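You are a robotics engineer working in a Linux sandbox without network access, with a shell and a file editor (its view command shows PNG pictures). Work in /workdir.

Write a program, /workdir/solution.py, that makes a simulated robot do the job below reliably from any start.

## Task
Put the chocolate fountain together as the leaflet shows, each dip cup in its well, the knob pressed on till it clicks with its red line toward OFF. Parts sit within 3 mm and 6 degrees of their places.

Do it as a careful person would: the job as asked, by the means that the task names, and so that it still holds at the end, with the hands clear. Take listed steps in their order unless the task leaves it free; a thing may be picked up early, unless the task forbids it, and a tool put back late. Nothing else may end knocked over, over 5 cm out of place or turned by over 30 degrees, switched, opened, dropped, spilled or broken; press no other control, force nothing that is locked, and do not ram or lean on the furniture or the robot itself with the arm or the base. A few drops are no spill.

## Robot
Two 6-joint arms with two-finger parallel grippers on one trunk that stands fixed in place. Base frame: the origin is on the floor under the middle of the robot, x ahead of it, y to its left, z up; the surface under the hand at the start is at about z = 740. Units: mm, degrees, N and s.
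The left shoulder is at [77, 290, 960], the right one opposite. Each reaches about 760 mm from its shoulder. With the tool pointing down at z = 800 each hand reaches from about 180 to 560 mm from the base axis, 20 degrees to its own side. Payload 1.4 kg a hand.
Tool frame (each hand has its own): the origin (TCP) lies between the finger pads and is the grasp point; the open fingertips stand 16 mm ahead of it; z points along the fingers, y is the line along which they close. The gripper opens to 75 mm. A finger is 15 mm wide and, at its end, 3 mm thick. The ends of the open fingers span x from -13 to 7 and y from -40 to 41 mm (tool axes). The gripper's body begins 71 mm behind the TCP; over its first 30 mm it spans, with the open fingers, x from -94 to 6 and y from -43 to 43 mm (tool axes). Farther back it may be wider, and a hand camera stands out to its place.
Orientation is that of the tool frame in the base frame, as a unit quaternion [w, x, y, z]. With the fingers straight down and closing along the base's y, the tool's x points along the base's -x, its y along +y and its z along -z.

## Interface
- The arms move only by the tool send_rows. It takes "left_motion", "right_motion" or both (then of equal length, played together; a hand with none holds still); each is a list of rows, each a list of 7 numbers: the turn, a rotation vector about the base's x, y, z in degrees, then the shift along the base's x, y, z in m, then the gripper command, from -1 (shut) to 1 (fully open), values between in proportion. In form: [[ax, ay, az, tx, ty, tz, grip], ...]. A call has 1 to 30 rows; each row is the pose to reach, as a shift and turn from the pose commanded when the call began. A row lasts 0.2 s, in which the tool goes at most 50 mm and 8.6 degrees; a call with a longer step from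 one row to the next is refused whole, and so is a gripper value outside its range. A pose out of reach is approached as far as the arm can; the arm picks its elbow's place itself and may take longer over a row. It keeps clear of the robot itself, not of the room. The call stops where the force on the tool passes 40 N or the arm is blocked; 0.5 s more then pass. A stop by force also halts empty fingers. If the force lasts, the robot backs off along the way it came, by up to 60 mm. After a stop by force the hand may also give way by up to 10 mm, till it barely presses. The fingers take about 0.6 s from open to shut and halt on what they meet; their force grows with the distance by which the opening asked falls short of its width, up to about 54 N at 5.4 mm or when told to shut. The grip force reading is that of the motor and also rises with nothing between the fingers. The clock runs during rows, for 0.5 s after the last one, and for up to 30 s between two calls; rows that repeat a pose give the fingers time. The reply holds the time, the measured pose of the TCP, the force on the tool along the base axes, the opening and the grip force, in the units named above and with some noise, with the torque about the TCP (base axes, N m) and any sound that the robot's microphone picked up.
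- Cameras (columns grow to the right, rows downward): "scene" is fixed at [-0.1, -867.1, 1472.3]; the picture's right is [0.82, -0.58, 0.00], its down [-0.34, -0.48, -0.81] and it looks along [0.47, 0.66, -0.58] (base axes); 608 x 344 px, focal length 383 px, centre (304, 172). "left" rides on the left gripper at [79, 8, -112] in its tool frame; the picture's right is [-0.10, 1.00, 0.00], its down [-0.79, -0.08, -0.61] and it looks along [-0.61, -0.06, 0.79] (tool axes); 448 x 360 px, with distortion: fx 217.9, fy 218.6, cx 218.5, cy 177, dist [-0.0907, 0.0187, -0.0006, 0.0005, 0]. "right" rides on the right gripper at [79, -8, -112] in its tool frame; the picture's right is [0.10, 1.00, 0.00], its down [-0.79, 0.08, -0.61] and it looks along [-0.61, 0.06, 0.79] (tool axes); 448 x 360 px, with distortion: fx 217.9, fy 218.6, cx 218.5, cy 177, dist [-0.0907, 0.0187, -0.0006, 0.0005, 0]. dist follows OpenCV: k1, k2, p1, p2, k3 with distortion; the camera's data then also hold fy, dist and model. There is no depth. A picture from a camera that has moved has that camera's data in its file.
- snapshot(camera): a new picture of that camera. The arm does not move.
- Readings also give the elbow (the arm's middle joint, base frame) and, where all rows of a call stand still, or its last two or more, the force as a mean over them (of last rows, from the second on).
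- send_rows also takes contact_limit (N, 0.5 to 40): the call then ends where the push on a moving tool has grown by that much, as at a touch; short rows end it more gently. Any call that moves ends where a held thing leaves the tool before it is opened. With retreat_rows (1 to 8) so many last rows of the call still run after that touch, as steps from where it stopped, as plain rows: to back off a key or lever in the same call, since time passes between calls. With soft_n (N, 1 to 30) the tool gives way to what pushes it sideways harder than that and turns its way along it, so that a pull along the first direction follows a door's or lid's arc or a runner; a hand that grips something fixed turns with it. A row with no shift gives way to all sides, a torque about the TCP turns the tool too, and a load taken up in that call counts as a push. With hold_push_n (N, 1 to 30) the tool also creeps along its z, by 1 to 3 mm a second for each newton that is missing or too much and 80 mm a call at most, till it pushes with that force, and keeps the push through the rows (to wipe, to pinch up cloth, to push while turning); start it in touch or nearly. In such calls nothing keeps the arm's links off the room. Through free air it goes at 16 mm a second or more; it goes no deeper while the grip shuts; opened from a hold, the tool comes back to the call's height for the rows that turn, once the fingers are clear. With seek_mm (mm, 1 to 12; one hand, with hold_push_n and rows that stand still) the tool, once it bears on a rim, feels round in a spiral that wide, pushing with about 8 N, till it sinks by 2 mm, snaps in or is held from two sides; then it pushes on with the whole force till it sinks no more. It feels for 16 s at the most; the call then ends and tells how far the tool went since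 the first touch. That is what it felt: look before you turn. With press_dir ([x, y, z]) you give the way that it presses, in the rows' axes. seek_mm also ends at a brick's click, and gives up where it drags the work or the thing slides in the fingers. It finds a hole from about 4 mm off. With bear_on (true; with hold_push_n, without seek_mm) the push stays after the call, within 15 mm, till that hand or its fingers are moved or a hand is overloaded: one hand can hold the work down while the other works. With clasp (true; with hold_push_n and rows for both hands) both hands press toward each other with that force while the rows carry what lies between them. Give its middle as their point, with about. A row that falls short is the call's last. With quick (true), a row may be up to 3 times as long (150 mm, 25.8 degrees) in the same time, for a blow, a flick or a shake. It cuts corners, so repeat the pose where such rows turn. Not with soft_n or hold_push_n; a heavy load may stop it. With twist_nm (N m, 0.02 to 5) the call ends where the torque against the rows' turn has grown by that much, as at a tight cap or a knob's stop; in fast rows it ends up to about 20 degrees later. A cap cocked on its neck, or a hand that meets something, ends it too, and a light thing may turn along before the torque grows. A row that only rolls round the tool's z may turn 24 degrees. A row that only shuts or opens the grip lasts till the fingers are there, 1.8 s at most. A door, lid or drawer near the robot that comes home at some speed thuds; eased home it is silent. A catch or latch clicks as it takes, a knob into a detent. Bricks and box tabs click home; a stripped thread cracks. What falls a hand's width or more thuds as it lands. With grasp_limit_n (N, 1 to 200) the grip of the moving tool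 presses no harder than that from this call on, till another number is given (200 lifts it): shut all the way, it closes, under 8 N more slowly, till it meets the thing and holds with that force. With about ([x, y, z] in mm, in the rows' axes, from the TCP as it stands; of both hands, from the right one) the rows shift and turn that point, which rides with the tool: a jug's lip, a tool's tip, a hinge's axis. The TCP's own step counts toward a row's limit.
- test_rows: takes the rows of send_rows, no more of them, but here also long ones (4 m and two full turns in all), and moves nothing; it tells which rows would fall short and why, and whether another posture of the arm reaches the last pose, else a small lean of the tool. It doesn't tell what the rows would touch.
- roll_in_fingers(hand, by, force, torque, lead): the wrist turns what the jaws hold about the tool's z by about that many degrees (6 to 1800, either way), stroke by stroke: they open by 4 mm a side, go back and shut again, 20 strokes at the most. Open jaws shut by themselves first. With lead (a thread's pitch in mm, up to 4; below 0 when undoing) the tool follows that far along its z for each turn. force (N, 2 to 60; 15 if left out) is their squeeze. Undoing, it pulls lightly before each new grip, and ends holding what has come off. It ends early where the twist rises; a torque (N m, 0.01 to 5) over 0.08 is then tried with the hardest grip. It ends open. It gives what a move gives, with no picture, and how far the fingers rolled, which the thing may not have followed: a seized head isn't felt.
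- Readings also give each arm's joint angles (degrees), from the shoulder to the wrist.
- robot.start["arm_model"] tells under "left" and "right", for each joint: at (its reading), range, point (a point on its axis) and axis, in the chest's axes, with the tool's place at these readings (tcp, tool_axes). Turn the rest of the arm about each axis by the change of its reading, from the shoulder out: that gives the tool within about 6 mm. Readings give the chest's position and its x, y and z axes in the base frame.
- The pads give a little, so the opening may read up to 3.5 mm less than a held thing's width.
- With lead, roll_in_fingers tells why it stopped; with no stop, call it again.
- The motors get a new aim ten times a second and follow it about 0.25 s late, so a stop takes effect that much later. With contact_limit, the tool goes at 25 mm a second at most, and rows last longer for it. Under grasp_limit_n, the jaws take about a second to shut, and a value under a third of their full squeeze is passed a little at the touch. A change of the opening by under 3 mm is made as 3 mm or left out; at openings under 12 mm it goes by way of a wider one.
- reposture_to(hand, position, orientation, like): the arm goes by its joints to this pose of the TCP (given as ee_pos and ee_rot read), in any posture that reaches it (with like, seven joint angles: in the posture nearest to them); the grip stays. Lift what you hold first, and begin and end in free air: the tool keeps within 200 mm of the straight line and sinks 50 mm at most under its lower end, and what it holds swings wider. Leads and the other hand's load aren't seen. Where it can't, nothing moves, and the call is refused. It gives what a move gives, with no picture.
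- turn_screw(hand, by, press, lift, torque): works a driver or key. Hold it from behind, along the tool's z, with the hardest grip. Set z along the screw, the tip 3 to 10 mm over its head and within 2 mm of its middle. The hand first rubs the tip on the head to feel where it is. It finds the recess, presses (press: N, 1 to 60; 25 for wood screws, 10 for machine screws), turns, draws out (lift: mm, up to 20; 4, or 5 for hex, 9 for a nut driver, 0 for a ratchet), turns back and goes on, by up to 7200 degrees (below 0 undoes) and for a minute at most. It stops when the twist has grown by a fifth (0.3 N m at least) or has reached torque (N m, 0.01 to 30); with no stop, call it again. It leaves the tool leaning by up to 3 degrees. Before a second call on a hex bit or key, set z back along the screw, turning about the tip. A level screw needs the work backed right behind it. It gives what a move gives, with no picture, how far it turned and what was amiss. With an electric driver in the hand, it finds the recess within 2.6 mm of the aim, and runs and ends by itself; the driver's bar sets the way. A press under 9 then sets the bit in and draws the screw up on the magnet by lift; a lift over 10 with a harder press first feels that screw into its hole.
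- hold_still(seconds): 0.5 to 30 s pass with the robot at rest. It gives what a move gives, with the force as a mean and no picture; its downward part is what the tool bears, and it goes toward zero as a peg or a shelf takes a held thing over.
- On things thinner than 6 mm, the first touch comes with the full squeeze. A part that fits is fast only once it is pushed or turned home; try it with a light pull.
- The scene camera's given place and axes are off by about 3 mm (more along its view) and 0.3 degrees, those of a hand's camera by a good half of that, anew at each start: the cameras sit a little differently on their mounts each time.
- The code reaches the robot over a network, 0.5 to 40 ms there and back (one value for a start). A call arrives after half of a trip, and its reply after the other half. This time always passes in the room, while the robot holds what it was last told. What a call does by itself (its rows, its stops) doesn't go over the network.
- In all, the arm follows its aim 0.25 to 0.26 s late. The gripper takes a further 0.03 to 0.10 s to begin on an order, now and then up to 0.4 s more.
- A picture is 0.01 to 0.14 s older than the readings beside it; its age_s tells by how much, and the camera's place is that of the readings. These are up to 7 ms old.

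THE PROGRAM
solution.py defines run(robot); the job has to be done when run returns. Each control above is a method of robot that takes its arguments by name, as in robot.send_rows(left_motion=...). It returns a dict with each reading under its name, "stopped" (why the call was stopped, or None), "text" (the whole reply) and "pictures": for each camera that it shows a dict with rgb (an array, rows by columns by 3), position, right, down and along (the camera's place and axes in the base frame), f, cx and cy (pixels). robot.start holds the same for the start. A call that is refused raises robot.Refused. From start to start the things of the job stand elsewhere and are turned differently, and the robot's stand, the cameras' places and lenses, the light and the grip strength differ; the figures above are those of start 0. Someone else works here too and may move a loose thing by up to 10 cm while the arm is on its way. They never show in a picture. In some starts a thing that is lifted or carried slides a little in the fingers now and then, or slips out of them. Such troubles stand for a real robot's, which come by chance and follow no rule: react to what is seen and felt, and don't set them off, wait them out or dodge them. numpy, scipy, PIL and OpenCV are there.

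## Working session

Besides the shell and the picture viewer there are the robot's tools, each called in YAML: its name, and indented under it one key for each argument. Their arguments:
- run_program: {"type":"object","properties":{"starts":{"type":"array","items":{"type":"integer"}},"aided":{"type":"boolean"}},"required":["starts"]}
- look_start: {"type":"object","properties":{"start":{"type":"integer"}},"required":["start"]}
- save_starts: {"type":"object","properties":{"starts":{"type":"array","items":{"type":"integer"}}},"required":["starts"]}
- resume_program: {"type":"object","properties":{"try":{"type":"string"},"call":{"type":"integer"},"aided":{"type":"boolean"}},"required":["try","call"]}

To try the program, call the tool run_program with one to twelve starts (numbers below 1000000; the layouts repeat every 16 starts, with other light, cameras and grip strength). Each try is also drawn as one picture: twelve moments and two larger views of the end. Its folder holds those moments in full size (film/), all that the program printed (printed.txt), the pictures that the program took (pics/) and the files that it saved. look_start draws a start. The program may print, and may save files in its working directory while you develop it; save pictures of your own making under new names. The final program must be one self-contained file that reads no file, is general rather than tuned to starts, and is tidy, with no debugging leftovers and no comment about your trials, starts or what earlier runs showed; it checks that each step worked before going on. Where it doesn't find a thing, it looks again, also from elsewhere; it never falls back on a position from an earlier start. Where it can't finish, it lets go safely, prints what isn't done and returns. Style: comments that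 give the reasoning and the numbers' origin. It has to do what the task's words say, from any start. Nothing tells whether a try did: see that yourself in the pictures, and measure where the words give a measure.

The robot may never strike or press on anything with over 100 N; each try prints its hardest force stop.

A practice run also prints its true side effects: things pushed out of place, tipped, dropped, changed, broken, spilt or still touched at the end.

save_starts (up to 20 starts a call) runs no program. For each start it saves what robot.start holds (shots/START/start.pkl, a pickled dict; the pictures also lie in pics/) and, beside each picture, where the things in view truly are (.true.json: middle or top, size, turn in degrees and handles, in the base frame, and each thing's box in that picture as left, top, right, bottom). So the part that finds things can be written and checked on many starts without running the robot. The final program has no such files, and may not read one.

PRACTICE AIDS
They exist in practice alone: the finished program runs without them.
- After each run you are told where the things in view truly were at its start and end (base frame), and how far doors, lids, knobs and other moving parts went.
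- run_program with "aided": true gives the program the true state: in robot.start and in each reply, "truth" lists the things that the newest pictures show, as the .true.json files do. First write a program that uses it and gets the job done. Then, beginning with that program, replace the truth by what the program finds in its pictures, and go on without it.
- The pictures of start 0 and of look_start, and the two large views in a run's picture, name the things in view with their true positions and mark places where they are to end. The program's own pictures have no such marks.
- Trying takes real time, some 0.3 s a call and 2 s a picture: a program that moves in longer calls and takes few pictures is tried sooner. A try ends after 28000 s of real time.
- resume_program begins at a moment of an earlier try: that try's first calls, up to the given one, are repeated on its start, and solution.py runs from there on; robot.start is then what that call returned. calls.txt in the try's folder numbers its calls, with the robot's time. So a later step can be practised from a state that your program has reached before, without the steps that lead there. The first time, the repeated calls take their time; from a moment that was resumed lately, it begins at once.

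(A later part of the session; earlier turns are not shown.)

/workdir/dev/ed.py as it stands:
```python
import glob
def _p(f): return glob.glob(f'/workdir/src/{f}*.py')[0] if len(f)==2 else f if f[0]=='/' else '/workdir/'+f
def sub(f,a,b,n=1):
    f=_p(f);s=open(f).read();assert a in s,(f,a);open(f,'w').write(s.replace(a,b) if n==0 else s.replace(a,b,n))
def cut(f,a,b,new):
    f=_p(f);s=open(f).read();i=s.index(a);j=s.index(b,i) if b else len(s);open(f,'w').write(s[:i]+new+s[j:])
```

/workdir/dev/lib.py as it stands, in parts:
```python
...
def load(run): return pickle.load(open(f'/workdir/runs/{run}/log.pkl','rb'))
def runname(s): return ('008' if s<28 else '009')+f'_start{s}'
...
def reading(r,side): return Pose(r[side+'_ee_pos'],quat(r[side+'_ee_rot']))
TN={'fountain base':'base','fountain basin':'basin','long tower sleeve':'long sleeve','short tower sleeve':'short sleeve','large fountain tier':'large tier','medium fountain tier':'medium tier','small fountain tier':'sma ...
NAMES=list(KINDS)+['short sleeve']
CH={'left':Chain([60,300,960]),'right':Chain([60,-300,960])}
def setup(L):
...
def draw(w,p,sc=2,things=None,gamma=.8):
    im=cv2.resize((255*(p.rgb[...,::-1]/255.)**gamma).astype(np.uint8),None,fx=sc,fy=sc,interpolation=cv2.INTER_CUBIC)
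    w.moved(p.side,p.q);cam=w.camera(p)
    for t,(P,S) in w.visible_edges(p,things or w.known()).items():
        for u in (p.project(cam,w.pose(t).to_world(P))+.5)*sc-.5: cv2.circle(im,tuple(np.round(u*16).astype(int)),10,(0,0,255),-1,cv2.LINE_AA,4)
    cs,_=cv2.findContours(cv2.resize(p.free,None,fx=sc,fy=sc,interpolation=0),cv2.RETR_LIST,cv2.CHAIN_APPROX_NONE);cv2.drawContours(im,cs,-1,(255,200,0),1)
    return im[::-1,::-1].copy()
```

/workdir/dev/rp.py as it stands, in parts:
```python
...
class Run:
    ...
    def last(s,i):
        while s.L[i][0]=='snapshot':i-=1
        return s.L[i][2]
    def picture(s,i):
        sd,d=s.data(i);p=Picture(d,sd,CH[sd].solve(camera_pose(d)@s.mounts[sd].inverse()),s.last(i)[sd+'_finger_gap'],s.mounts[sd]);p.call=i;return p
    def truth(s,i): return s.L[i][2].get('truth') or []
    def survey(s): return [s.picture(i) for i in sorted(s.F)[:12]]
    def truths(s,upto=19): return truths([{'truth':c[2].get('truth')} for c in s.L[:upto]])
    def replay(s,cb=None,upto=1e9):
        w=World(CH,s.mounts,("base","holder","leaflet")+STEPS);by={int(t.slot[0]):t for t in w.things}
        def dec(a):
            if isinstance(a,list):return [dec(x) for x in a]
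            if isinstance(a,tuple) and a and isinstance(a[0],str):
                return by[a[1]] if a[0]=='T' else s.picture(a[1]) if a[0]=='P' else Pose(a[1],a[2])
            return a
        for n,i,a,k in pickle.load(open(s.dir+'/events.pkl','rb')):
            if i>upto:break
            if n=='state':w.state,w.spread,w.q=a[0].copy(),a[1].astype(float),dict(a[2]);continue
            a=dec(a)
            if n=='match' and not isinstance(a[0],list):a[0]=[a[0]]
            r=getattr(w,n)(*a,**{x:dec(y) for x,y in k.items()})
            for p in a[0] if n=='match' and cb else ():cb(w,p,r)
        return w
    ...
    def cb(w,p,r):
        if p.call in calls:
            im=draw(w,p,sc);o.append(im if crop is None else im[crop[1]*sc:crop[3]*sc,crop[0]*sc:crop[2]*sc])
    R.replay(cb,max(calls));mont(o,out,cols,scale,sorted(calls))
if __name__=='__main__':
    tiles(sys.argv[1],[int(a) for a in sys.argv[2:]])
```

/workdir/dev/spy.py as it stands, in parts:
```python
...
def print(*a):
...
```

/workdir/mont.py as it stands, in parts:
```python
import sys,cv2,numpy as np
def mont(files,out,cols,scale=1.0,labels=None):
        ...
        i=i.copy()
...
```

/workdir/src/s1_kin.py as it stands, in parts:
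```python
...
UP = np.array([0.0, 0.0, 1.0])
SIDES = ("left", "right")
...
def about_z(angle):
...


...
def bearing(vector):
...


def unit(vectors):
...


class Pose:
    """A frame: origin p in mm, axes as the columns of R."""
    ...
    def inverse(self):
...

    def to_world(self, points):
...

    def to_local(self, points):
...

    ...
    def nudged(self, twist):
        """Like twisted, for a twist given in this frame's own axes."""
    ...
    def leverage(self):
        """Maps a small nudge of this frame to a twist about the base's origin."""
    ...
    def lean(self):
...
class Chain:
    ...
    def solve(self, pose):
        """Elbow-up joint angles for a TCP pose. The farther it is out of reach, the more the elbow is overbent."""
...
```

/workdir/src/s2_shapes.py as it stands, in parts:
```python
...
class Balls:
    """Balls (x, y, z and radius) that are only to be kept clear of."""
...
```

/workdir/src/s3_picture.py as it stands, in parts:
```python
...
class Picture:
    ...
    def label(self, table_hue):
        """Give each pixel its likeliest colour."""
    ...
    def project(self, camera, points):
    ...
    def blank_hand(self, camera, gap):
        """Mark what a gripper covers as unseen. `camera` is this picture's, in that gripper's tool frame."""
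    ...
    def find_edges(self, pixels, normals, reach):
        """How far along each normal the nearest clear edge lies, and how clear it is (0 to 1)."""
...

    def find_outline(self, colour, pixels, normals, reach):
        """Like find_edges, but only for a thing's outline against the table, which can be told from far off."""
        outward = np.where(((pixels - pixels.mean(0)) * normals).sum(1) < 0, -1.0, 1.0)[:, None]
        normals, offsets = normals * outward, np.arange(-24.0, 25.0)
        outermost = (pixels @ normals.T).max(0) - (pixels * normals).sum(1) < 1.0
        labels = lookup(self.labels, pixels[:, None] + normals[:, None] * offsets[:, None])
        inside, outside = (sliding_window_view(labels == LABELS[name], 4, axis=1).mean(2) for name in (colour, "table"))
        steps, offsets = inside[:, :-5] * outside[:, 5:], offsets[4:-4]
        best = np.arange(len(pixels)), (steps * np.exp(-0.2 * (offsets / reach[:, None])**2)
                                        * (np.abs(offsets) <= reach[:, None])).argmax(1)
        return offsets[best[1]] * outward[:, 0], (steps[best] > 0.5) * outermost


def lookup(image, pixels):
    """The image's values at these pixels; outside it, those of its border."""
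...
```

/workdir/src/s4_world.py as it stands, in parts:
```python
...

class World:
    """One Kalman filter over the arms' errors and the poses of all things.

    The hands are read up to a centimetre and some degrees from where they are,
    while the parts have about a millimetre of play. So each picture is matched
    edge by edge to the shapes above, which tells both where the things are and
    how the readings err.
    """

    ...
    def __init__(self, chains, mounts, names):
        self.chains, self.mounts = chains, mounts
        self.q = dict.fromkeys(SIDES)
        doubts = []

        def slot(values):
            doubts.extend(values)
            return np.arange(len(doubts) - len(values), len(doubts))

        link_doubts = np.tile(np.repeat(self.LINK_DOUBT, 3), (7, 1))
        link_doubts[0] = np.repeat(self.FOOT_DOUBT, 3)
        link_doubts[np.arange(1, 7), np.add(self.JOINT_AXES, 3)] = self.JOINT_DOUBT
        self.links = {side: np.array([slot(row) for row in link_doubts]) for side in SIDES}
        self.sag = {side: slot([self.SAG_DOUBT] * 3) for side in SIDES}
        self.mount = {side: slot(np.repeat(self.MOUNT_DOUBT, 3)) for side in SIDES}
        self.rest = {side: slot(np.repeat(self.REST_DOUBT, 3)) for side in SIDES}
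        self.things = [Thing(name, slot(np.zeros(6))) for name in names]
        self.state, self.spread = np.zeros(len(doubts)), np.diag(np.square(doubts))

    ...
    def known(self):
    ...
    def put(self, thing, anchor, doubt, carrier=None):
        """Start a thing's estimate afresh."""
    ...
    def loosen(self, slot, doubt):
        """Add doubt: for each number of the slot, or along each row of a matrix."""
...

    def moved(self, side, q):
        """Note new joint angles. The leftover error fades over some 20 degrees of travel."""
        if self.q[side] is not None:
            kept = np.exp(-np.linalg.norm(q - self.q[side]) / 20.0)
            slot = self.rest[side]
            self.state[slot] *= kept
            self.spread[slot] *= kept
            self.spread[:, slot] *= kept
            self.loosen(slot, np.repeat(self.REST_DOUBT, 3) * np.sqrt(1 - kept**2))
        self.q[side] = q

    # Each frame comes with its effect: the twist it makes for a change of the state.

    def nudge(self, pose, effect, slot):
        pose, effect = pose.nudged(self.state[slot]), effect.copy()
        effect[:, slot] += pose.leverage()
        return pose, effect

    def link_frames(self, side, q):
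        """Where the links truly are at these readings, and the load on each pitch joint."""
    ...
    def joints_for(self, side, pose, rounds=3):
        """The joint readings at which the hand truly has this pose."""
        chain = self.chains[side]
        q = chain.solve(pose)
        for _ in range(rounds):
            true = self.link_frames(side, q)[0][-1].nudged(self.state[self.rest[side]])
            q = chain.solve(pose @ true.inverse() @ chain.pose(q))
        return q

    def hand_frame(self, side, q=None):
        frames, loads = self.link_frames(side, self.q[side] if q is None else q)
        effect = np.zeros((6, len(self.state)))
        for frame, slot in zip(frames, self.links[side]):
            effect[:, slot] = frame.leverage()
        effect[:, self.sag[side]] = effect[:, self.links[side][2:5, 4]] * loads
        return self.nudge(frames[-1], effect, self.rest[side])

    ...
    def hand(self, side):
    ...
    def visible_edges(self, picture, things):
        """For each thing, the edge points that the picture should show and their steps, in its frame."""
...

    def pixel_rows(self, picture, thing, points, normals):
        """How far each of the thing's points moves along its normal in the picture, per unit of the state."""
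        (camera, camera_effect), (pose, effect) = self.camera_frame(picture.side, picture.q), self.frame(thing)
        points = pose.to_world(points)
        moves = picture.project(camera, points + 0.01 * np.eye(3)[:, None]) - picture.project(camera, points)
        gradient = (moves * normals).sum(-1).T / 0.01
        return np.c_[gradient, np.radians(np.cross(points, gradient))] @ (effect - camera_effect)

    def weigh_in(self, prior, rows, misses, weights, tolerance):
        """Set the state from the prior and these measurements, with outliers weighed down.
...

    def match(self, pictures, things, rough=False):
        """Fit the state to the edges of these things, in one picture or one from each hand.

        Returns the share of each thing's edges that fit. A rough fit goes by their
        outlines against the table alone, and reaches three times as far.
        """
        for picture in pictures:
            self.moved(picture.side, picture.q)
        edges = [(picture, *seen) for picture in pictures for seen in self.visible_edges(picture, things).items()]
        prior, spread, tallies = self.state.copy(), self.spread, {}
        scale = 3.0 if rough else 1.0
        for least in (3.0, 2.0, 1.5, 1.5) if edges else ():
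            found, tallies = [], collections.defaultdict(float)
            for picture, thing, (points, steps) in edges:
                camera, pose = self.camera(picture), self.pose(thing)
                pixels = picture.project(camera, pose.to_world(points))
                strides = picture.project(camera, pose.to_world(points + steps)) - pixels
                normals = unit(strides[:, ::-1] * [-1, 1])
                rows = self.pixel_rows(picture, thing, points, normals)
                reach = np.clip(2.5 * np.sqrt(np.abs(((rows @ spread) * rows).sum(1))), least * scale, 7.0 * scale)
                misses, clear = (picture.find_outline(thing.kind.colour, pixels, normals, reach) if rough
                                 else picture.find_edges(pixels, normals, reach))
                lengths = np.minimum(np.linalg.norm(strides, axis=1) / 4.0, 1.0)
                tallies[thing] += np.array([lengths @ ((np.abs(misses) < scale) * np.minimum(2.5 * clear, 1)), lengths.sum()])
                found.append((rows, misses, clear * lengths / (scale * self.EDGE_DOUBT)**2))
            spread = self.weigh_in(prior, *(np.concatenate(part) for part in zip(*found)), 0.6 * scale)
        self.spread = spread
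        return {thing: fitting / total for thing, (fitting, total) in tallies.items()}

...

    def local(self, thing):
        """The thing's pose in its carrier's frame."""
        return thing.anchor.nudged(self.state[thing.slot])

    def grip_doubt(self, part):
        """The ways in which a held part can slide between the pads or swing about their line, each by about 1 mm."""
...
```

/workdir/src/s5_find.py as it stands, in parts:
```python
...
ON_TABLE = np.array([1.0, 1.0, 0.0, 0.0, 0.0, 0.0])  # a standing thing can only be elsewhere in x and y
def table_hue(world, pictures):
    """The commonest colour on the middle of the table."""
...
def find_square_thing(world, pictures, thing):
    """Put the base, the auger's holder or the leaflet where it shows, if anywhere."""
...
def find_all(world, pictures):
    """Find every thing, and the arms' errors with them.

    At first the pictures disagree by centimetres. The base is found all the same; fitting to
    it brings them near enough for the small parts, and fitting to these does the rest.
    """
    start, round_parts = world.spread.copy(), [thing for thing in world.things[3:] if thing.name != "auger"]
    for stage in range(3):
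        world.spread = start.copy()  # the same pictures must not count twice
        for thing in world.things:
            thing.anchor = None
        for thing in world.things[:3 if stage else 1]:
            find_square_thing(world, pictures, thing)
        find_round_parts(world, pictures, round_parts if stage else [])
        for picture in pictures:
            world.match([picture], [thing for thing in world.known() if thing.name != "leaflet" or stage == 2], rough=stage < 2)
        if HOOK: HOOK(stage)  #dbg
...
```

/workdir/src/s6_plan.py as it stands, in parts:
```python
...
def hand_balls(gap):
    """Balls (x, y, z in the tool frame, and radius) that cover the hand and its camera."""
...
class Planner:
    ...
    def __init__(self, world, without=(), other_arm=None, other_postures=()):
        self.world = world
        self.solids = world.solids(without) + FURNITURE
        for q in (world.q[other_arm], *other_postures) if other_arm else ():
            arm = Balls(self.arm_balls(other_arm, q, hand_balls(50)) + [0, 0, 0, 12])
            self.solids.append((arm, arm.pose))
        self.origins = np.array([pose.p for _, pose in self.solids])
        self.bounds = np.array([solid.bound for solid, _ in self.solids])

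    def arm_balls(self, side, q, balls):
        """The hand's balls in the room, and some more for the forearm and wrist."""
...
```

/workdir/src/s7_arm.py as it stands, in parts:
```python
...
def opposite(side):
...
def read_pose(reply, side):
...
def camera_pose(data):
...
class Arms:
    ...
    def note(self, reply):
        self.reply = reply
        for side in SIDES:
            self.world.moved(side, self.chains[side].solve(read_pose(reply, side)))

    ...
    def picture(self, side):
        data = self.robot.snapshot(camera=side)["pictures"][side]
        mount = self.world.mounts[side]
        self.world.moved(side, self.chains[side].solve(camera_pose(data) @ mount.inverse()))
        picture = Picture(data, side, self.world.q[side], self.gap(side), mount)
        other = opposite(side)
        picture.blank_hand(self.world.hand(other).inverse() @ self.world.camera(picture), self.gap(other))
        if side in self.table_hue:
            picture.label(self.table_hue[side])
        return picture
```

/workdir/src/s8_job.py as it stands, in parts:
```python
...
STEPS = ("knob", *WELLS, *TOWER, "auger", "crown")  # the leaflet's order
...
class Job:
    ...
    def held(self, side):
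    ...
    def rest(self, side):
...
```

```bash
cd /workdir/dev; cat > p3.py <<'E'
from ed import *
sub('s3','''    def find_outline(self''','''    @functools.cached_property
    def grain(self):
        """The direction across the edges at each pixel, as a complex number of twice that angle; 0 where it is plain."""
        tone = np.log(self.tone + 30)
        slope = cv2.Sobel(tone, -1, 1, 0) + 1j * cv2.Sobel(tone, -1, 0, 1)
        grain = self.free * (slope**2).sum(-1) / ((np.abs(slope)**2).sum(-1) + 0.1)
        return np.dstack([grain.real, grain.imag]).astype(np.float32)

    def find_outline(self''')
cut('s4','    def moved(self','    # Each frame comes','''    def fading(self, side, q):
        """The share of the last look's leftover error that holds at these joint angles: it fades over some 20 degrees."""
        return np.exp(-np.linalg.norm(q - self.looked[side]) / 20.0)

    def note_look(self, side):
        slot, kept = self.rest[side], self.fading(side, self.q[side])
        self.state[slot] *= kept
        self.spread[slot] *= kept
        self.spread[:, slot] *= kept
        self.loosen(slot, np.repeat(self.REST_DOUBT, 3) * np.sqrt(1 - kept**2))
        self.looked[side] = self.q[side]

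''')
sub('s4','''        self.q = dict.fromkeys(SIDES)
''','''        self.q = dict.fromkeys(SIDES, np.zeros(6))  # the joint readings now, and at the last look
        self.looked = self.q.copy()
''')
sub('s4','''    def nudge(self, pose, effect, slot):
        pose, effect = pose.nudged(self.state[slot]), effect.copy()
        effect[:, slot] += pose.leverage()''','''    def nudge(self, pose, effect, slot, share=1.0):
        pose, effect = pose.nudged(share * self.state[slot]), effect.copy()
        effect[:, slot] += share * pose.leverage()''')
sub('s4','''.nudged(self.state[self.rest[side]])
''','''.nudged(self.fading(side, q) * self.state[self.rest[side]])
''')
sub('s4','''        frames, loads = self.link_frames(side, self.q[side] if q is None else q)
''','''        q = self.q[side] if q is None else q
        frames, loads = self.link_frames(side, q)
''')
sub('s4','effect, self.rest[side])','effect, self.rest[side], self.fading(side, q))')
cut('s4','    def match(self','    def local(self','''    def match(self, pictures, things, rough=False, start=None):
        """Fit the state to the edges of these things, in one picture or one from each hand.

        A rough fit goes by their outlines against the table alone, and reaches three times as far.
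        With a start, a state that is known to be near, only the edges next to that are taken.
        """
        self.q.update({picture.side: picture.q for picture in pictures})
        for side in SIDES:
            self.note_look(side)
        prior, spread, fit = self.state.copy(), self.spread, Fit()
        self.state = prior if start is None else start
        edges = [(picture, *seen) for picture in pictures for seen in self.visible_edges(picture, things).items()]
        scale, most = 3.0 if rough else 1.0, 7.0 if start is None else 3.0
        for least in (3.0, 2.0, 1.5, 1.5) if edges else ():
            found = []
            for picture, thing, (points, steps) in edges:
                pixels, normals, lengths = self.drawn(picture, thing, points, steps)
                rows = self.pixel_rows(picture, thing, points, normals)
                reach = np.clip(2.5 * np.sqrt(np.abs(((rows @ spread) * rows).sum(1))), least * scale, most * scale)
                misses, clear = (picture.find_outline(thing.kind.colour, pixels, normals, reach) if rough
                                 else picture.find_edges(pixels, normals, reach))
                fit[picture.side, thing] = lengths @ ((np.abs(misses) < scale) * np.minimum(2.5 * clear, 1)), lengths.sum()
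                found.append((rows, misses, clear * lengths / (scale * self.EDGE_DOUBT)**2))
            spread = self.weigh_in(prior, *(np.concatenate(part) for part in zip(*found)), 0.6 * scale)
        self.spread = spread
        return fit

    def search(self, pictures, things, slot, ways):
        """The state, changed in this slot by up to about twice these ways, that best lays the edges along the pictures' grain.

        Random changes are tried, and then more like the best of them, on an ever less blurred grain.
        """
        state, pixels, moves, wanted = self.state, [], [], []
        for picture in pictures:
            edges, drawings = self.visible_edges(picture, things), []
            for way in (*ways, np.zeros(6)):
                self.state = state.copy()
                self.state[slot] += way
                drawings.append([np.concatenate(part) for part in
                                 zip(*(self.drawn(picture, thing, *edges[thing]) for thing in edges))])
            if edges:
                at, normals, lengths = drawings.pop()
                doubled = (normals @ [1, 1j])**2 * lengths
                pixels.append((picture, at, np.array([drawing[0] - at for drawing in drawings]), np.c_[doubled.real, doubled.imag]))
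        rng, best = np.random.default_rng(0), np.vstack([np.eye(len(ways)), -np.eye(len(ways))]) * np.sqrt(len(ways))
        for blur in (4.0, 4.0, 3.0, 2.0, 1.5, 1.0, 1.0):
            tries = rng.multivariate_normal(best.mean(0), np.cov(best.T) + 0.003 * np.eye(len(ways)), 500)
            scores = -0.1 * (tries**2).sum(1)
            for picture, at, moves, wanted in pixels:
                grain = cv2.GaussianBlur(picture.grain, (0, 0), blur) * np.sqrt(blur)
                scores += (lookup(grain, at + np.tensordot(tries, moves, 1)) * wanted).sum((1, 2))
            best = tries[np.argsort(-scores)[:40]]
        self.state, state = state, state.copy()
        state[slot] += best[0] @ ways
        return state

    def track(self, pictures, suspects):
        """Match all things, and where that goes badly, see whether something has jumped.

        The suspects are sides, whose arms may err more than was thought, and things that may
        have shifted, each with the ways in which it can. A jump has to fit clearly better.
        """
        self.q.update({picture.side: picture.q for picture in pictures})
        for side in SIDES:
            self.note_look(side)
        prior = self.state.copy(), self.spread.copy()
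        fit = self.match(pictures, self.known())
        for suspect, ways in suspects:
            if fit.length(suspect) < 6 or fit.share(suspect) > 0.75:
                continue
            slot = self.rest[suspect] if suspect in SIDES else suspect.slot
            shown = [picture for picture in pictures if picture.side == suspect or suspect not in SIDES]
            start = self.search(shown, [thing for thing in self.known() if suspect in (thing, thing.carrier, *SIDES)], slot, ways)
            kept, (self.state, self.spread) = (self.state, self.spread), (array.copy() for array in prior)
            self.loosen(slot, ways)
            loosened = self.state.copy(), self.spread.copy()
            other = self.match(pictures, self.known(), start=start)
            print("  jump?", getattr(suspect, "name", suspect), "%.2f -> %.2f of %.0f" % (fit.share(suspect), other.share(suspect), fit.length(suspect)), (self.state - kept[0])[slot])  #dbg
            if other.share(suspect) > max(0.5, fit.share(suspect) + 0.08 + 1.5 / fit.length(suspect)):
                print("  JUMP")  #dbg
                fit, prior = other, loosened
            else:
                self.state, self.spread = kept
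        return fit

    def refit(self, pictures, thing, anchors, doubt):
        """Start a thing afresh from each anchor and keep the best fit. Returns the share of edges that fit."""
        before, fits = (self.state, self.spread), []
        for anchor in anchors:
            self.state, self.spread = (array.copy() for array in before)
            self.put(thing, anchor, doubt, thing.carrier)
            fits.append((self.match(pictures, [thing]).share(thing), anchor, self.state, self.spread))
        share, thing.anchor, self.state, self.spread = max(fits, key=lambda fit: fit[0])
        return share

''')
sub('s4','''    def pixel_rows(self''','''    def drawn(self, picture, thing, points, steps):
        """Where a thing's edge points lie in the picture, their normals, and how much edge each stands for."""
        camera, pose = self.camera(picture), self.pose(thing)
        pixels = picture.project(camera, pose.to_world(points))
        strides = picture.project(camera, pose.to_world(points + steps)) - pixels
        return pixels, unit(strides[:, ::-1] * [-1, 1]), np.minimum(np.linalg.norm(strides, axis=1) / 4.0, 1.0)

    def pixel_rows(self''')
sub('s4','''class World:''','''class Fit(dict):
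    """For each side's picture and each thing in it: the length of its edges that fit, and of all (in 4 pixels)."""

    def length(self, which):
        return sum(total for pair, (_, total) in self.items() if which in pair)

    def share(self, which):
        """The share that fits, of a thing's edges or of those in a side's picture."""
        return sum(fitting for pair, (fitting, _) in self.items() if which in pair) / max(self.length(which), 1e-9)


class World:''')
sub('s7','''            self.world.moved(side, self.chains[side].solve(read_pose(reply, side)))''','''            self.world.q[side] = self.chains[side].solve(read_pose(reply, side))''')
sub('s7','''        self.world.moved(side, self.chains[side].solve(camera_pose(data) @ mount.inverse()))''','''        self.world.q[side] = self.chains[side].solve(camera_pose(data) @ mount.inverse())''')
sub('s6','''            arm = Balls(self.arm_balls(other_arm, q, hand_balls(50)) + [0, 0, 0, 12])''','''            # The robot itself stops an arm 40 to 60 mm short of the other.
            arm = Balls(self.arm_balls(other_arm, q, hand_balls(50)) + [0, 0, 0, 55])''')
sub('dev/lib.py','w.moved(p.side,p.q);','w.q[p.side]=p.q;')
E
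python3 p3.py; cat > q9.py <<'E'
# replay a run's pictures through World.track
from rp import *
from multiprocessing import Pool
import builtins
def retrack(name,cb,upto=1e9):
    s=Run(name);w=World(CH,s.mounts,("base","holder","leaflet")+STEPS);by={int(t.slot[0]):t for t in w.things}
    E=pickle.load(open(s.dir+'/events.pkl','rb'));n0=len(w.state)
    olds=sorted({a[0][1] for n,i,a,k in E if n=='put'});old0=olds[0];by={old0+6*i:t for i,t in enumerate(w.things)}
    def pic(i):
        p=s.picture(i);w.q[p.side]=p.q;o=opposite(p.side);w.q[o]=CH[o].solve(read_pose(s.last(i),o));p.blank_hand(w.hand(o).inverse()@w.camera(p),s.last(i)[o+'_finger_gap']);return p
    def dec(a):
        if isinstance(a,list):return [dec(x) for x in a]
        if isinstance(a,tuple) and a and isinstance(a[0],str):
            return by[a[1]] if a[0]=='T' else pic(a[1]) if a[0]=='P' else Pose(a[1],a[2])
        return a
    P=[pic(i) for i in sorted(s.F)[:12]]
    for sd in SIDES:
        own=[p for p in P if p.side==sd];h=table_hue(w,own)
        for p in own:p.label(h)
    with contextlib.redirect_stdout(io.StringIO()):find_all(w,P)
    w.put(w['auger'],Pose([0,0,8]),[1.5,1.5,0,1,1,0],w['holder'])
    done=set();go=False
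    for n,i,a,k in E:
        if i>upto:break
        if n=='state':go=True;continue
        if not go:continue
        if n=='put':
            t,an,d,*c=dec(a);c=c[0] if c else dec(k.get('carrier'))
            if t.name=='auger' and c is w['holder']:continue
            for sd in SIDES:w.q[sd]=CH[sd].solve(read_pose(s.last(i),sd))
            if t.name=='short sleeve' and c in SIDES:
                o=[x for x in w.things if x.name==t.name and x is not t][0];h=w.hand(c).p
                if o.carrier is None and o.anchor and np.linalg.norm(w.pose(o).p-h)<60:a_,b_=w.pose(t),w.pose(o);w.put(t,b_,ON_TABLE);w.put(o,a_,ON_TABLE)
            if c in SIDES and t.anchor is not None:
                an=w.hand(c).inverse()@w.pose(t);an.p[1]-=an.to_world(t.kind.grip_height*UP)[1];w.put(t,an,np.zeros(6),c);w.loosen(t.slot,1.5*w.grip_doubt(t))
            else:w.put(t,an,d if np.any(d) or c is None else [.6,.6,.4,.4,.4,0],c)
        if n=='match':
            ps=a[0] if isinstance(a[0],list) else [a[0]]
            if ps[0][1] in done:continue
            done.add(ps[0][1]);ps=dec(ps);held=[t for t in w.known() if t.carrier in SIDES]
            for t in held:w.loosen(t.slot,.5*w.grip_doubt(t))
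            t0=time.time();fit=w.track(ps,[(p.side,np.diag([3,3,3,1,1,1.])) for p in ps]+[(w['base'],np.diag([4,4,0,0,0,1.5])[[0,1,5]])]+[(t,4*w.grip_doubt(t)) for t in held]);fit.time=time.time()-t0
            cb(s,w,ps,fit,held)
    return w
def err(s,w,p,t):
    T=s.truth(p.call);tb=[x for x in T if x['name']=='fountain base'];tt=[x for x in T if TN.get(x['name'])==t.name]
    if not tb or not tt:return None
    B=w.pose(w['base']);TB=Pose(tb[0]['centre'][:2]+[740],about_z(tb[0]['yaw']+90));P=w.pose(t);c=B.to_local(P.to_world(UP*t.kind.height/2))
    x=min(tt,key=lambda x:np.linalg.norm(TB.to_local(x['centre'])-c));return c-TB.to_local(x['centre']),P.lean(),x['tilt']
def show(s,w,ps,fit,held):
    p=ps[-1];e=held and err(s,w,p,held[0])
    print('#%d'%p.call,' '.join('%s %.2f/%.0f %s'%(x.side[0],fit.share(x.side),fit.length(x.side),np.round(w.state[w.rest[x.side]],1)) for x in ps),'base %.2f leaf %.2f'%(fit.share(w['base']),fit.share(w['leaflet'])),
      held and '%.2f/%.0f'%(fit.share(held[0]),fit.length(held[0])),e and '%s %.0f %d'%(e[0].round(1),e[1],e[2]),'%.1fs'%fit.time)
if __name__=='__main__':
    np.set_printoptions(precision=1);retrack(sys.argv[1],show,int(sys.argv[2]))
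E
export OMP_NUM_THREADS=1 OPENBLAS_NUM_THREADS=1; python3 q9.py 022_start6 92 | sed -E 's/ +/ /g'
```

```text
#21 r 0.85/837 [0. 0.1 0.1 0. 0.1 0. ] base 0.80 leaf 0.91 [] [] 0.2s
 jump? left 0.71 -> 0.72 of 561 [ 0.7 0.8 -0.2 0.1 0.2 -0.1]
#24 l 0.71/561 [ 0. 0.1 -0. 0. 0. -0. ] base 0.93 leaf 0.00 [] [] 0.5s
 jump? left 0.68 -> 0.69 of 337 [-0.5 -0.7 0.7 -0.1 0. 0.1]
#26 l 0.68/337 [-0.1 -0.2 0.2 -0.1 0. 0. ] base 0.90 leaf 0.00 [] [] 0.4s
 jump? left 0.56 -> 0.68 of 431 [-1.1 -0.6 1.1 0.2 -0.2 -0.1]
 JUMP
 jump? base 0.73 -> 0.71 of 18 [ 1.1 -0.7 0. 0. -0. 0.3]
 jump? knob 0.60 -> 0.66 of 24 [-0.2 -2.7 -1.4 -0.3 0.1 0. ]
#30 l 0.68/429 [-1.5 -1.6 1.3 0.4 -0.1 -0.1] base 0.73 leaf 0.00 0.60/24 [ 3.2 4.7 -1.7] 1 1 0.8s
 jump? left 0.64 -> 0.64 of 242 [-0.2 -0.9 0.3 0. 0.3 0.2]
 jump? knob 0.32 -> 0.65 of 13 [ 0.4 -0.6 0.9 0.3 -0.1 -0. ]
 JUMP
#32 l 0.66/246 [-0.2 -0.2 -0.1 0. 0.2 0.1] base 0.77 leaf 0.36 0.65/13 [-4.4 1.7 -1.1] 3 2 0.4s
 jump? left 0.65 -> 0.66 of 246 [ 0. -0.1 0.4 -0. 0. -0. ]
 jump? right 0.61 -> 0.79 of 249 [ 0.2 -3.6 1. 0.2 0.5 0.5]
 JUMP
 jump? knob 0.65 -> 0.42 of 20 [ 1.9 5.6 -9. -0.1 0.1 0. ]
#35 l 0.65/245 [-0.2 -0.2 -0.1 0. 0.2 0.1] r 0.79/242 [ 0.1 -4. 1.1 0.3 0.6 0.7] base 0.80 leaf 0.54 0.65/20 [-4.6 1.4 -0.5] 3 2 0.8s
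 jump? left 0.54 -> 0.57 of 172 [ 0.1 1. 0.5 -0.2 0.2 -0.1]
 jump? right 0.75 -> 0.74 of 212 [-0.1 0. 0. -0. 0. 0. ]
 jump? base 0.73 -> 0.74 of 254 [ 0.1 0.3 0. -0. -0. -0.1]
#38 l 0.54/172 [-0.1 0.6 0.4 -0.1 0.2 -0. ] r 0.75/212 [ 0.1 -4. 1.2 0.3 0.6 0.7] base 0.73 leaf 0.47 0.00/0 [-4.5 1.8 -0.9] 0 0 0.7s
 jump? left 0.54 -> 0.59 of 183 [-0.4 -0. -0.3 0. 0.1 -0. ]
 jump? right 0.75 -> 0.73 of 213 [-0.2 -0.2 0.1 0. -0.1 0. ]
 jump? base 0.71 -> 0.72 of 261 [ 0.3 -0.1 0. -0. -0. -0. ]
#51 l 0.54/183 [-0.4 0.3 -0.3 -0.1 0.1 0. ] r 0.75/213 [ 0.2 -3.8 1.2 0.3 0.6 0.7] base 0.71 leaf 0.50 0.00/0 [-4.3 1.2 -1.7] 2 1 0.7s
 jump? left 0.66 -> 0.65 of 221 [ 0.1 0.1 0.2 0. 0. -0. ]
 jump? right 0.74 -> 0.74 of 232 [-0.2 0. 0.3 -0.1 0.1 -0. ]
#64 l 0.66/221 [-0.1 0.3 0.1 -0. 0.1 0. ] r 0.74/232 [ 0.1 -3.8 1.2 0.3 0.6 0.7] base 0.78 leaf 0.50 0.85/15 [-4.4 0.8 -0.8] 3 1 0.6s
 jump? left 0.60 -> 0.58 of 202 [ 0. -0.1 0.1 0. 0. -0. ]
 jump? base 0.74 -> 0.74 of 281 [-0.2 0.2 0. 0. -0. -0.1]
#77 l 0.60/202 [-0. 0.1 0.2 -0. 0.1 -0. ] r 0.76/221 [ 0.2 -4. 1.2 0.3 0.6 0.7] base 0.74 leaf 0.53 0.00/0 [-4.3 1.4 -1.4] 3 1 0.5s
 jump? left 0.65 -> 0.65 of 212 [-0.2 0.2 0. -0. -0. -0. ]
#80 l 0.65/212 [-0.4 0.4 0. -0. 0.1 -0. ] r 0.77/224 [ 0.2 -4.2 1.2 0.3 0.6 0.7] base 0.76 leaf 0.55 1.00/9 [-4.4 1.5 -1.4] 1 1 0.4s
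 jump? left 0.52 -> 0.56 of 162 [-0.2 -0.5 -0.5 -0. 0.1 -0.1]
 jump? right 0.74 -> 0.74 of 204 [-0. 0.1 0.1 -0. -0.1 0. ]
 jump? base 0.69 -> 0.69 of 240 [ 0.1 0.2 -0. 0. 0. 0.1]
#89 l 0.52/162 [-0.5 0.4 -0.1 0. 0. 0. ] r 0.74/204 [ 0.2 -4.2 1.2 0.3 0.6 0.7] base 0.69 leaf 0.48 0.00/0 [-4.9 0.8 -1.7] 0 2 0.7s
 jump? left 0.62 -> 0.61 of 199 [ 0.2 0.1 0.1 -0. 0.1 -0. ]
 jump? right 0.74 -> 0.73 of 222 [ 0. 0.1 -0.1 -0. 0. -0. ]
 jump? base 0.74 -> 0.75 of 275 [-0.1 0.1 0. -0. -0. -0.1]
#92 l 0.62/199 [-0.2 0.6 0.1 0. 0.1 -0. ] r 0.74/222 [ 0.2 -4.2 1.2 0.3 0.6 0.7] base 0.74 leaf 0.51 0.97/7 [-4.3 0.7 -1.2] 0 2 0.7s
```

```bash
cd /workdir/dev; export OMP_NUM_THREADS=1 OPENBLAS_NUM_THREADS=1; cat > q10.py <<'E'
from q9 import *
calls=eval(sys.argv[2]);nm=sys.argv[3];h=int(sys.argv[4]);o=[]
def cb(s,w,ps,fit,held):
    for p in ps:
        if p.call in calls:
            t=w[nm];c=np.array([447,359])-p.project(w.camera(p),w.pose(t).to_world(UP*t.kind.height/2));sc=max(2,300//h)
            x0,y0=int(np.clip(c[0]-h,0,448-2*h)),int(np.clip(c[1]-h,0,360-2*h));o.append(draw(w,p,sc,gamma=.6)[y0*sc:(y0+2*h)*sc,x0*sc:(x0+2*h)*sc])
with contextlib.redirect_stdout(io.StringIO()):retrack(sys.argv[1],cb,max(calls)+1)
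mont(o,'../v/a.png',2 if len(o)<5 else 3,1 if len(o)<5 else .75,calls)
E
python3 q10.py 022_start6 "[30,32,35,64]" knob 75
```

```text
(no output)
```

View /workdir/v/a.png

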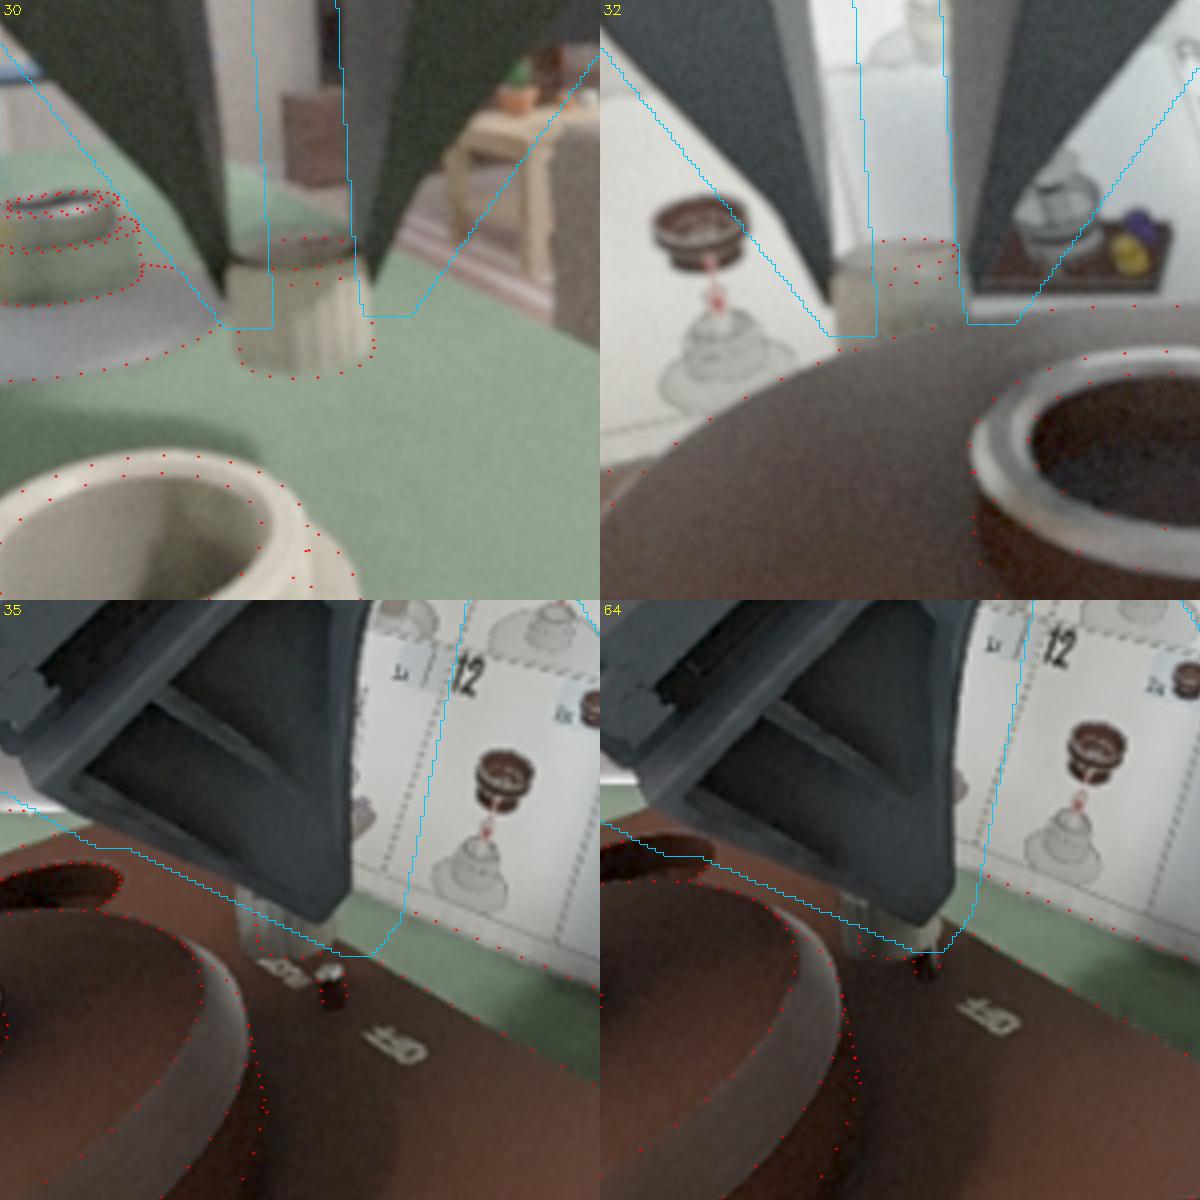

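```bash
cd /workdir/dev; export OMP_NUM_THREADS=1 OPENBLAS_NUM_THREADS=1; cat > q11.py <<'E'
from q9 import *
calls=eval(sys.argv[2]);o=[]
def cb(s,w,ps,fit,held):
    for p in ps:
        if p.call in calls:o.append(draw(w,p,2,gamma=.7))
with contextlib.redirect_stdout(io.StringIO()):w=retrack(sys.argv[1],cb,max(calls)+1)
mont(o,'../v/a.png',2,.9,calls);P=w.pose(w['leaflet']);print(P.p,bearing(P.R[:,0]))
R=Run(sys.argv[1]);print([t for i in R.F for t in R.truth(i) if 'leaflet' in t['name']][0])
E
python3 q11.py 022_start6 "[32,35]"
```

```text
[706.15 -40.73 740.  ] 6.268060933044401
{'name': 'fountain leaflet', 'centre': [795.0, -45.0, 873.0], 'size': [420.0, 193.0, 265.0], 'yaw': -85.0, 'tilt': 0, 'foot_top_z': [740.0, 1005.0]}
```

View /workdir/v/a.png

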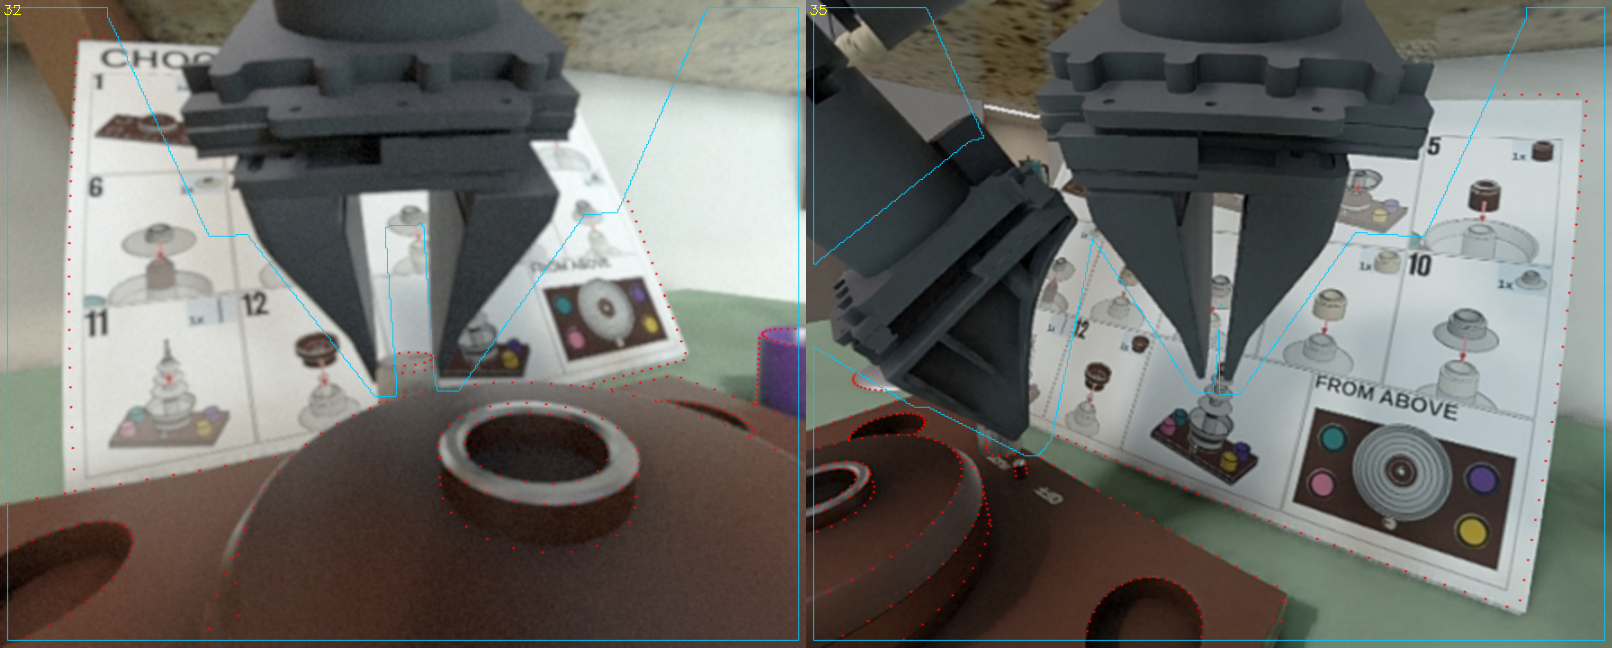

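```bash
cd /workdir/dev; cat t8.py; cat t6.py
```

```text
import lib
from rp import *
import t5
from multiprocessing import Pool
def job(name):
  f=io.StringIO();t0=time.time()
  with contextlib.redirect_stdout(f):
    if name.isdigit():
        L=load(runname(int(name)));w,pics=setup(L);pics=[p for p in pics if p.tag=='survey'];mounts=w.mounts
    else:
        R=Run(name);pics=R.survey();mounts=R.mounts;L=[{'truth':c[2].get('truth')} for c in R.L[:19]]
    w=World(CH,mounts,("base","holder","leaflet")+STEPS)
    for sd in SIDES:
        h=table_hue(w,[p for p in pics if p.side==sd])
        for p in pics:
            if p.side==sd:p.label(h)
    lib.HOOK=(lambda st:print('@'+(t5.report(w,L).replace('MISSING auger','') if st==2 or (st and V) else '')+'@'))
    find_all(w,pics)
  s=f.getvalue().replace('\n','; ').split('@')
  return f"{name} {time.time()-t0:.0f}s "+('\n  '.join(s) if V else s[0]+s[-3]+'\n   '+s[-2])
V='-v' in sys.argv
if __name__=='__main__':
    for r in Pool(2).imap(job,[a for a in sys.argv[1:] if a!='-v'] or [str(i) for i in range(16,32)]):print(r,flush=True)
from lib import *
# planner check on true layouts
import types
def debug(*a):pass
class R:pass
def make(s):
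    r=R();r.start=pickle.load(open(f'../shots/{s%16}/start.pkl','rb'));j=Job(r);w=j.world;used=set()
    for n,P in truths(load(runname(s))):
        t=[t for t in w.things if t.name==n and t not in used][0];used.add(t);w.put(t,P,np.zeros(6))
    j.table=((AREA[...,0]>235)&(AREA[...,0]<800)&(np.abs(AREA[...,1]+60)<640)).astype(np.float32)
    w['knob'].mark=(0,1)
    return j
def job(s):
    import io,contextlib;f=io.StringIO();j=make(s);w=j.world;out=[];t0=time.time()
    for part in j.parts:
        for k in range(3):
            try:
                with contextlib.redirect_stdout(f):side,tilt,h0,h1,over=j.plan(part)
            except Unable: out.append(part.name+' FAIL '+f.getvalue().splitlines()[-1]);over=None
            else: out.append('%s %s%d %s%s'%(part.name[:4],side[0],tilt,f.getvalue().splitlines()[-1].split()[1],'' if over is None else '>'))
            if over is None:break
            w.put(part,Pose(over,about_z(h1-h0)@w.pose(part).R),np.zeros(6))
        w.put(part,Pose(j.seat(part)),np.zeros(6),j.base)
    return '%d %.0fs '%(s,time.time()-t0)+', '.join(out)
if __name__=='__main__':
    from multiprocessing import Pool
    for r in Pool(2).imap(job,[int(a) for a in sys.argv[1:]] or range(16,32)):print(r,flush=True)
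```

```bash
cd /workdir/dev; python3 - <<'E'
from ed import *
sub('s5','''if thing.name != "leaflet" or stage == 2], rough''','''if thing.name != "leaflet"], rough''')
E
cat > t13.py <<'E'
import lib
from rp import *
from multiprocessing import Pool
def job(name):
  with contextlib.redirect_stdout(io.StringIO()):
    if name.isdigit():
        L=load(runname(int(name)));w,pics=setup(L);pics=[p for p in pics if p.tag=='survey'];mounts=w.mounts
    else:
        R=Run(name);pics=R.survey();mounts=R.mounts;L=[{'truth':c[2].get('truth')} for c in R.L[:19]]
    w=World(CH,mounts,("base","holder","leaflet")+STEPS)
    for sd in SIDES:
        h=table_hue(w,[p for p in pics if p.side==sd])
        for p in pics:
            if p.side==sd:p.label(h)
    find_all(w,pics);T=truths(L);TL=dict(T).get('leaflet');lf=w['leaflet']
    E=[(min((np.linalg.norm((w.pose(t).p-P.p)[:2]) for n,P in T if n==t.name),default=-1) if t.anchor else 999,t.name) for t in w.things if t.name not in('leaflet','auger')]
    def le():
        if TL is None or lf.anchor is None:return (TL is None,lf.anchor is None)
        d=TL.inverse()@w.pose(lf);return np.r_[d.p[:2],bearing(d.R[:,0])].round(1)
    a=le();find_square_thing(w,pics,lf);b=le()
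    if lf.anchor:
      for p in pics:w.match([p],[lf],rough=True)
  return f"{name} worst {max(E)[0]:.1f} {max(E)[1]} leaf {a} {b} {le()}"
if __name__=='__main__':
    for r in Pool(2).imap(job,sys.argv[1:] or [str(i) for i in range(16,32)]+['022_start%d'%i for i in (2,4,5,6,7,8)]):print(r,flush=True)
E
export OMP_NUM_THREADS=1 OPENBLAS_NUM_THREADS=1; time python3 t13.py | sed -E 's/ +/ /g'
```

```text
16 worst 9.9 small tier leaf [-10. -3. 0.] [-10. -3. 0.] [-6.5 -3.3 -0.5]
17 worst 6.9 medium tier leaf [-8.3 1.3 0. ] [-8.3 1.3 0. ] [-5.7 1. -0.2]
18 worst 4.1 holder leaf (True, False) (True, False) (True, False)
19 worst 7.9 pink cup leaf [-6.1 6.2 1. ] [-3.1 6.3 1. ] [-0.6 7.5 0.3]
20 worst 10.9 pink cup leaf [-5.7 -7.3 -1. ] [-2.7 -7.1 -1. ] [-1. -7. -0.3]
21 worst 11.5 small tier leaf [-15.1 -4.1 -0. ] [-12.1 -3.8 -0. ] [-9.7 -4.7 0.8]
22 worst 11.9 large tier leaf [-0.2 12.9 1. ] [2.6 9.6 1. ] [ 4.9 11.1 0.7]
23 worst 9.6 large tier leaf [-5. 11. 0.] [-5. 11. 0.] [-1.7 8.9 -0. ]
24 worst 8.7 crown leaf [ 2.4 -0.2 -1. ] [ 2.7 2.8 -1. ] [ 5.3 2.7 -0.8]
25 worst 8.5 large tier leaf [-9.1 5.6 0. ] [-6.5 2.2 0. ] [-4.2 3.1 0.1]
26 worst 6.5 large tier leaf [-8.2 2.3 0. ] [-5.3 2. 0. ] [-3.4 1.4 0.3]
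27 worst 5.6 long sleeve leaf [0.9 0.2 0. ] [ 1. -2.8 0. ] [ 3.6 -1.3 -0.1]
28 worst 8.5 pink cup leaf [-1.8 -6.5 1. ] [-1.8 -6.5 1. ] [ 0.3 -3.7 0.7]
29 worst 13.4 long sleeve leaf [-4.1 13.1 -0. ] [-4.1 13.1 -0. ] [-0.7 11. 0.7]
30 worst 6.6 large tier leaf [-4.5 2.3 1. ] [-1.6 2.6 1. ] [-0.3 5.4 0.7]
31 worst 7.2 basin leaf [-10.4 6.5 -1. ] [-7.5 6.6 -1. ] [-4.4 6.2 -1. ]
022_start2 worst 4.0 short sleeve leaf (True, False) (True, False) (True, False)
022_start4 worst 12.3 pink cup leaf [-5.7 -7.3 -1. ] [-5.7 -7.3 -1. ] [-2.3 -8.2 -0. ]
022_start5 worst 18.6 small tier leaf [-14.5 -10. -0. ] [-14.5 -10. -0. ] [-11.1 -10.5 0.3]
022_start6 worst 16.4 large tier leaf [ 3.1 15.6 1. ] [ 2.8 12.6 1. ] [ 6.3 14.5 1.3]
022_start7 worst 4.9 yellow cup leaf [-2. 5. 0.] [-2. 5. 0.] [ 2. 3.3 -0.2]
022_start8 worst 9.1 teal cup leaf [ 0.5 9.1 -1. ] [ 3.1 5.8 -1. ] [ 4.7 5.8 -0.6]
real	2m1.731s
user	3m59.724s
sys	0m0.544s
```

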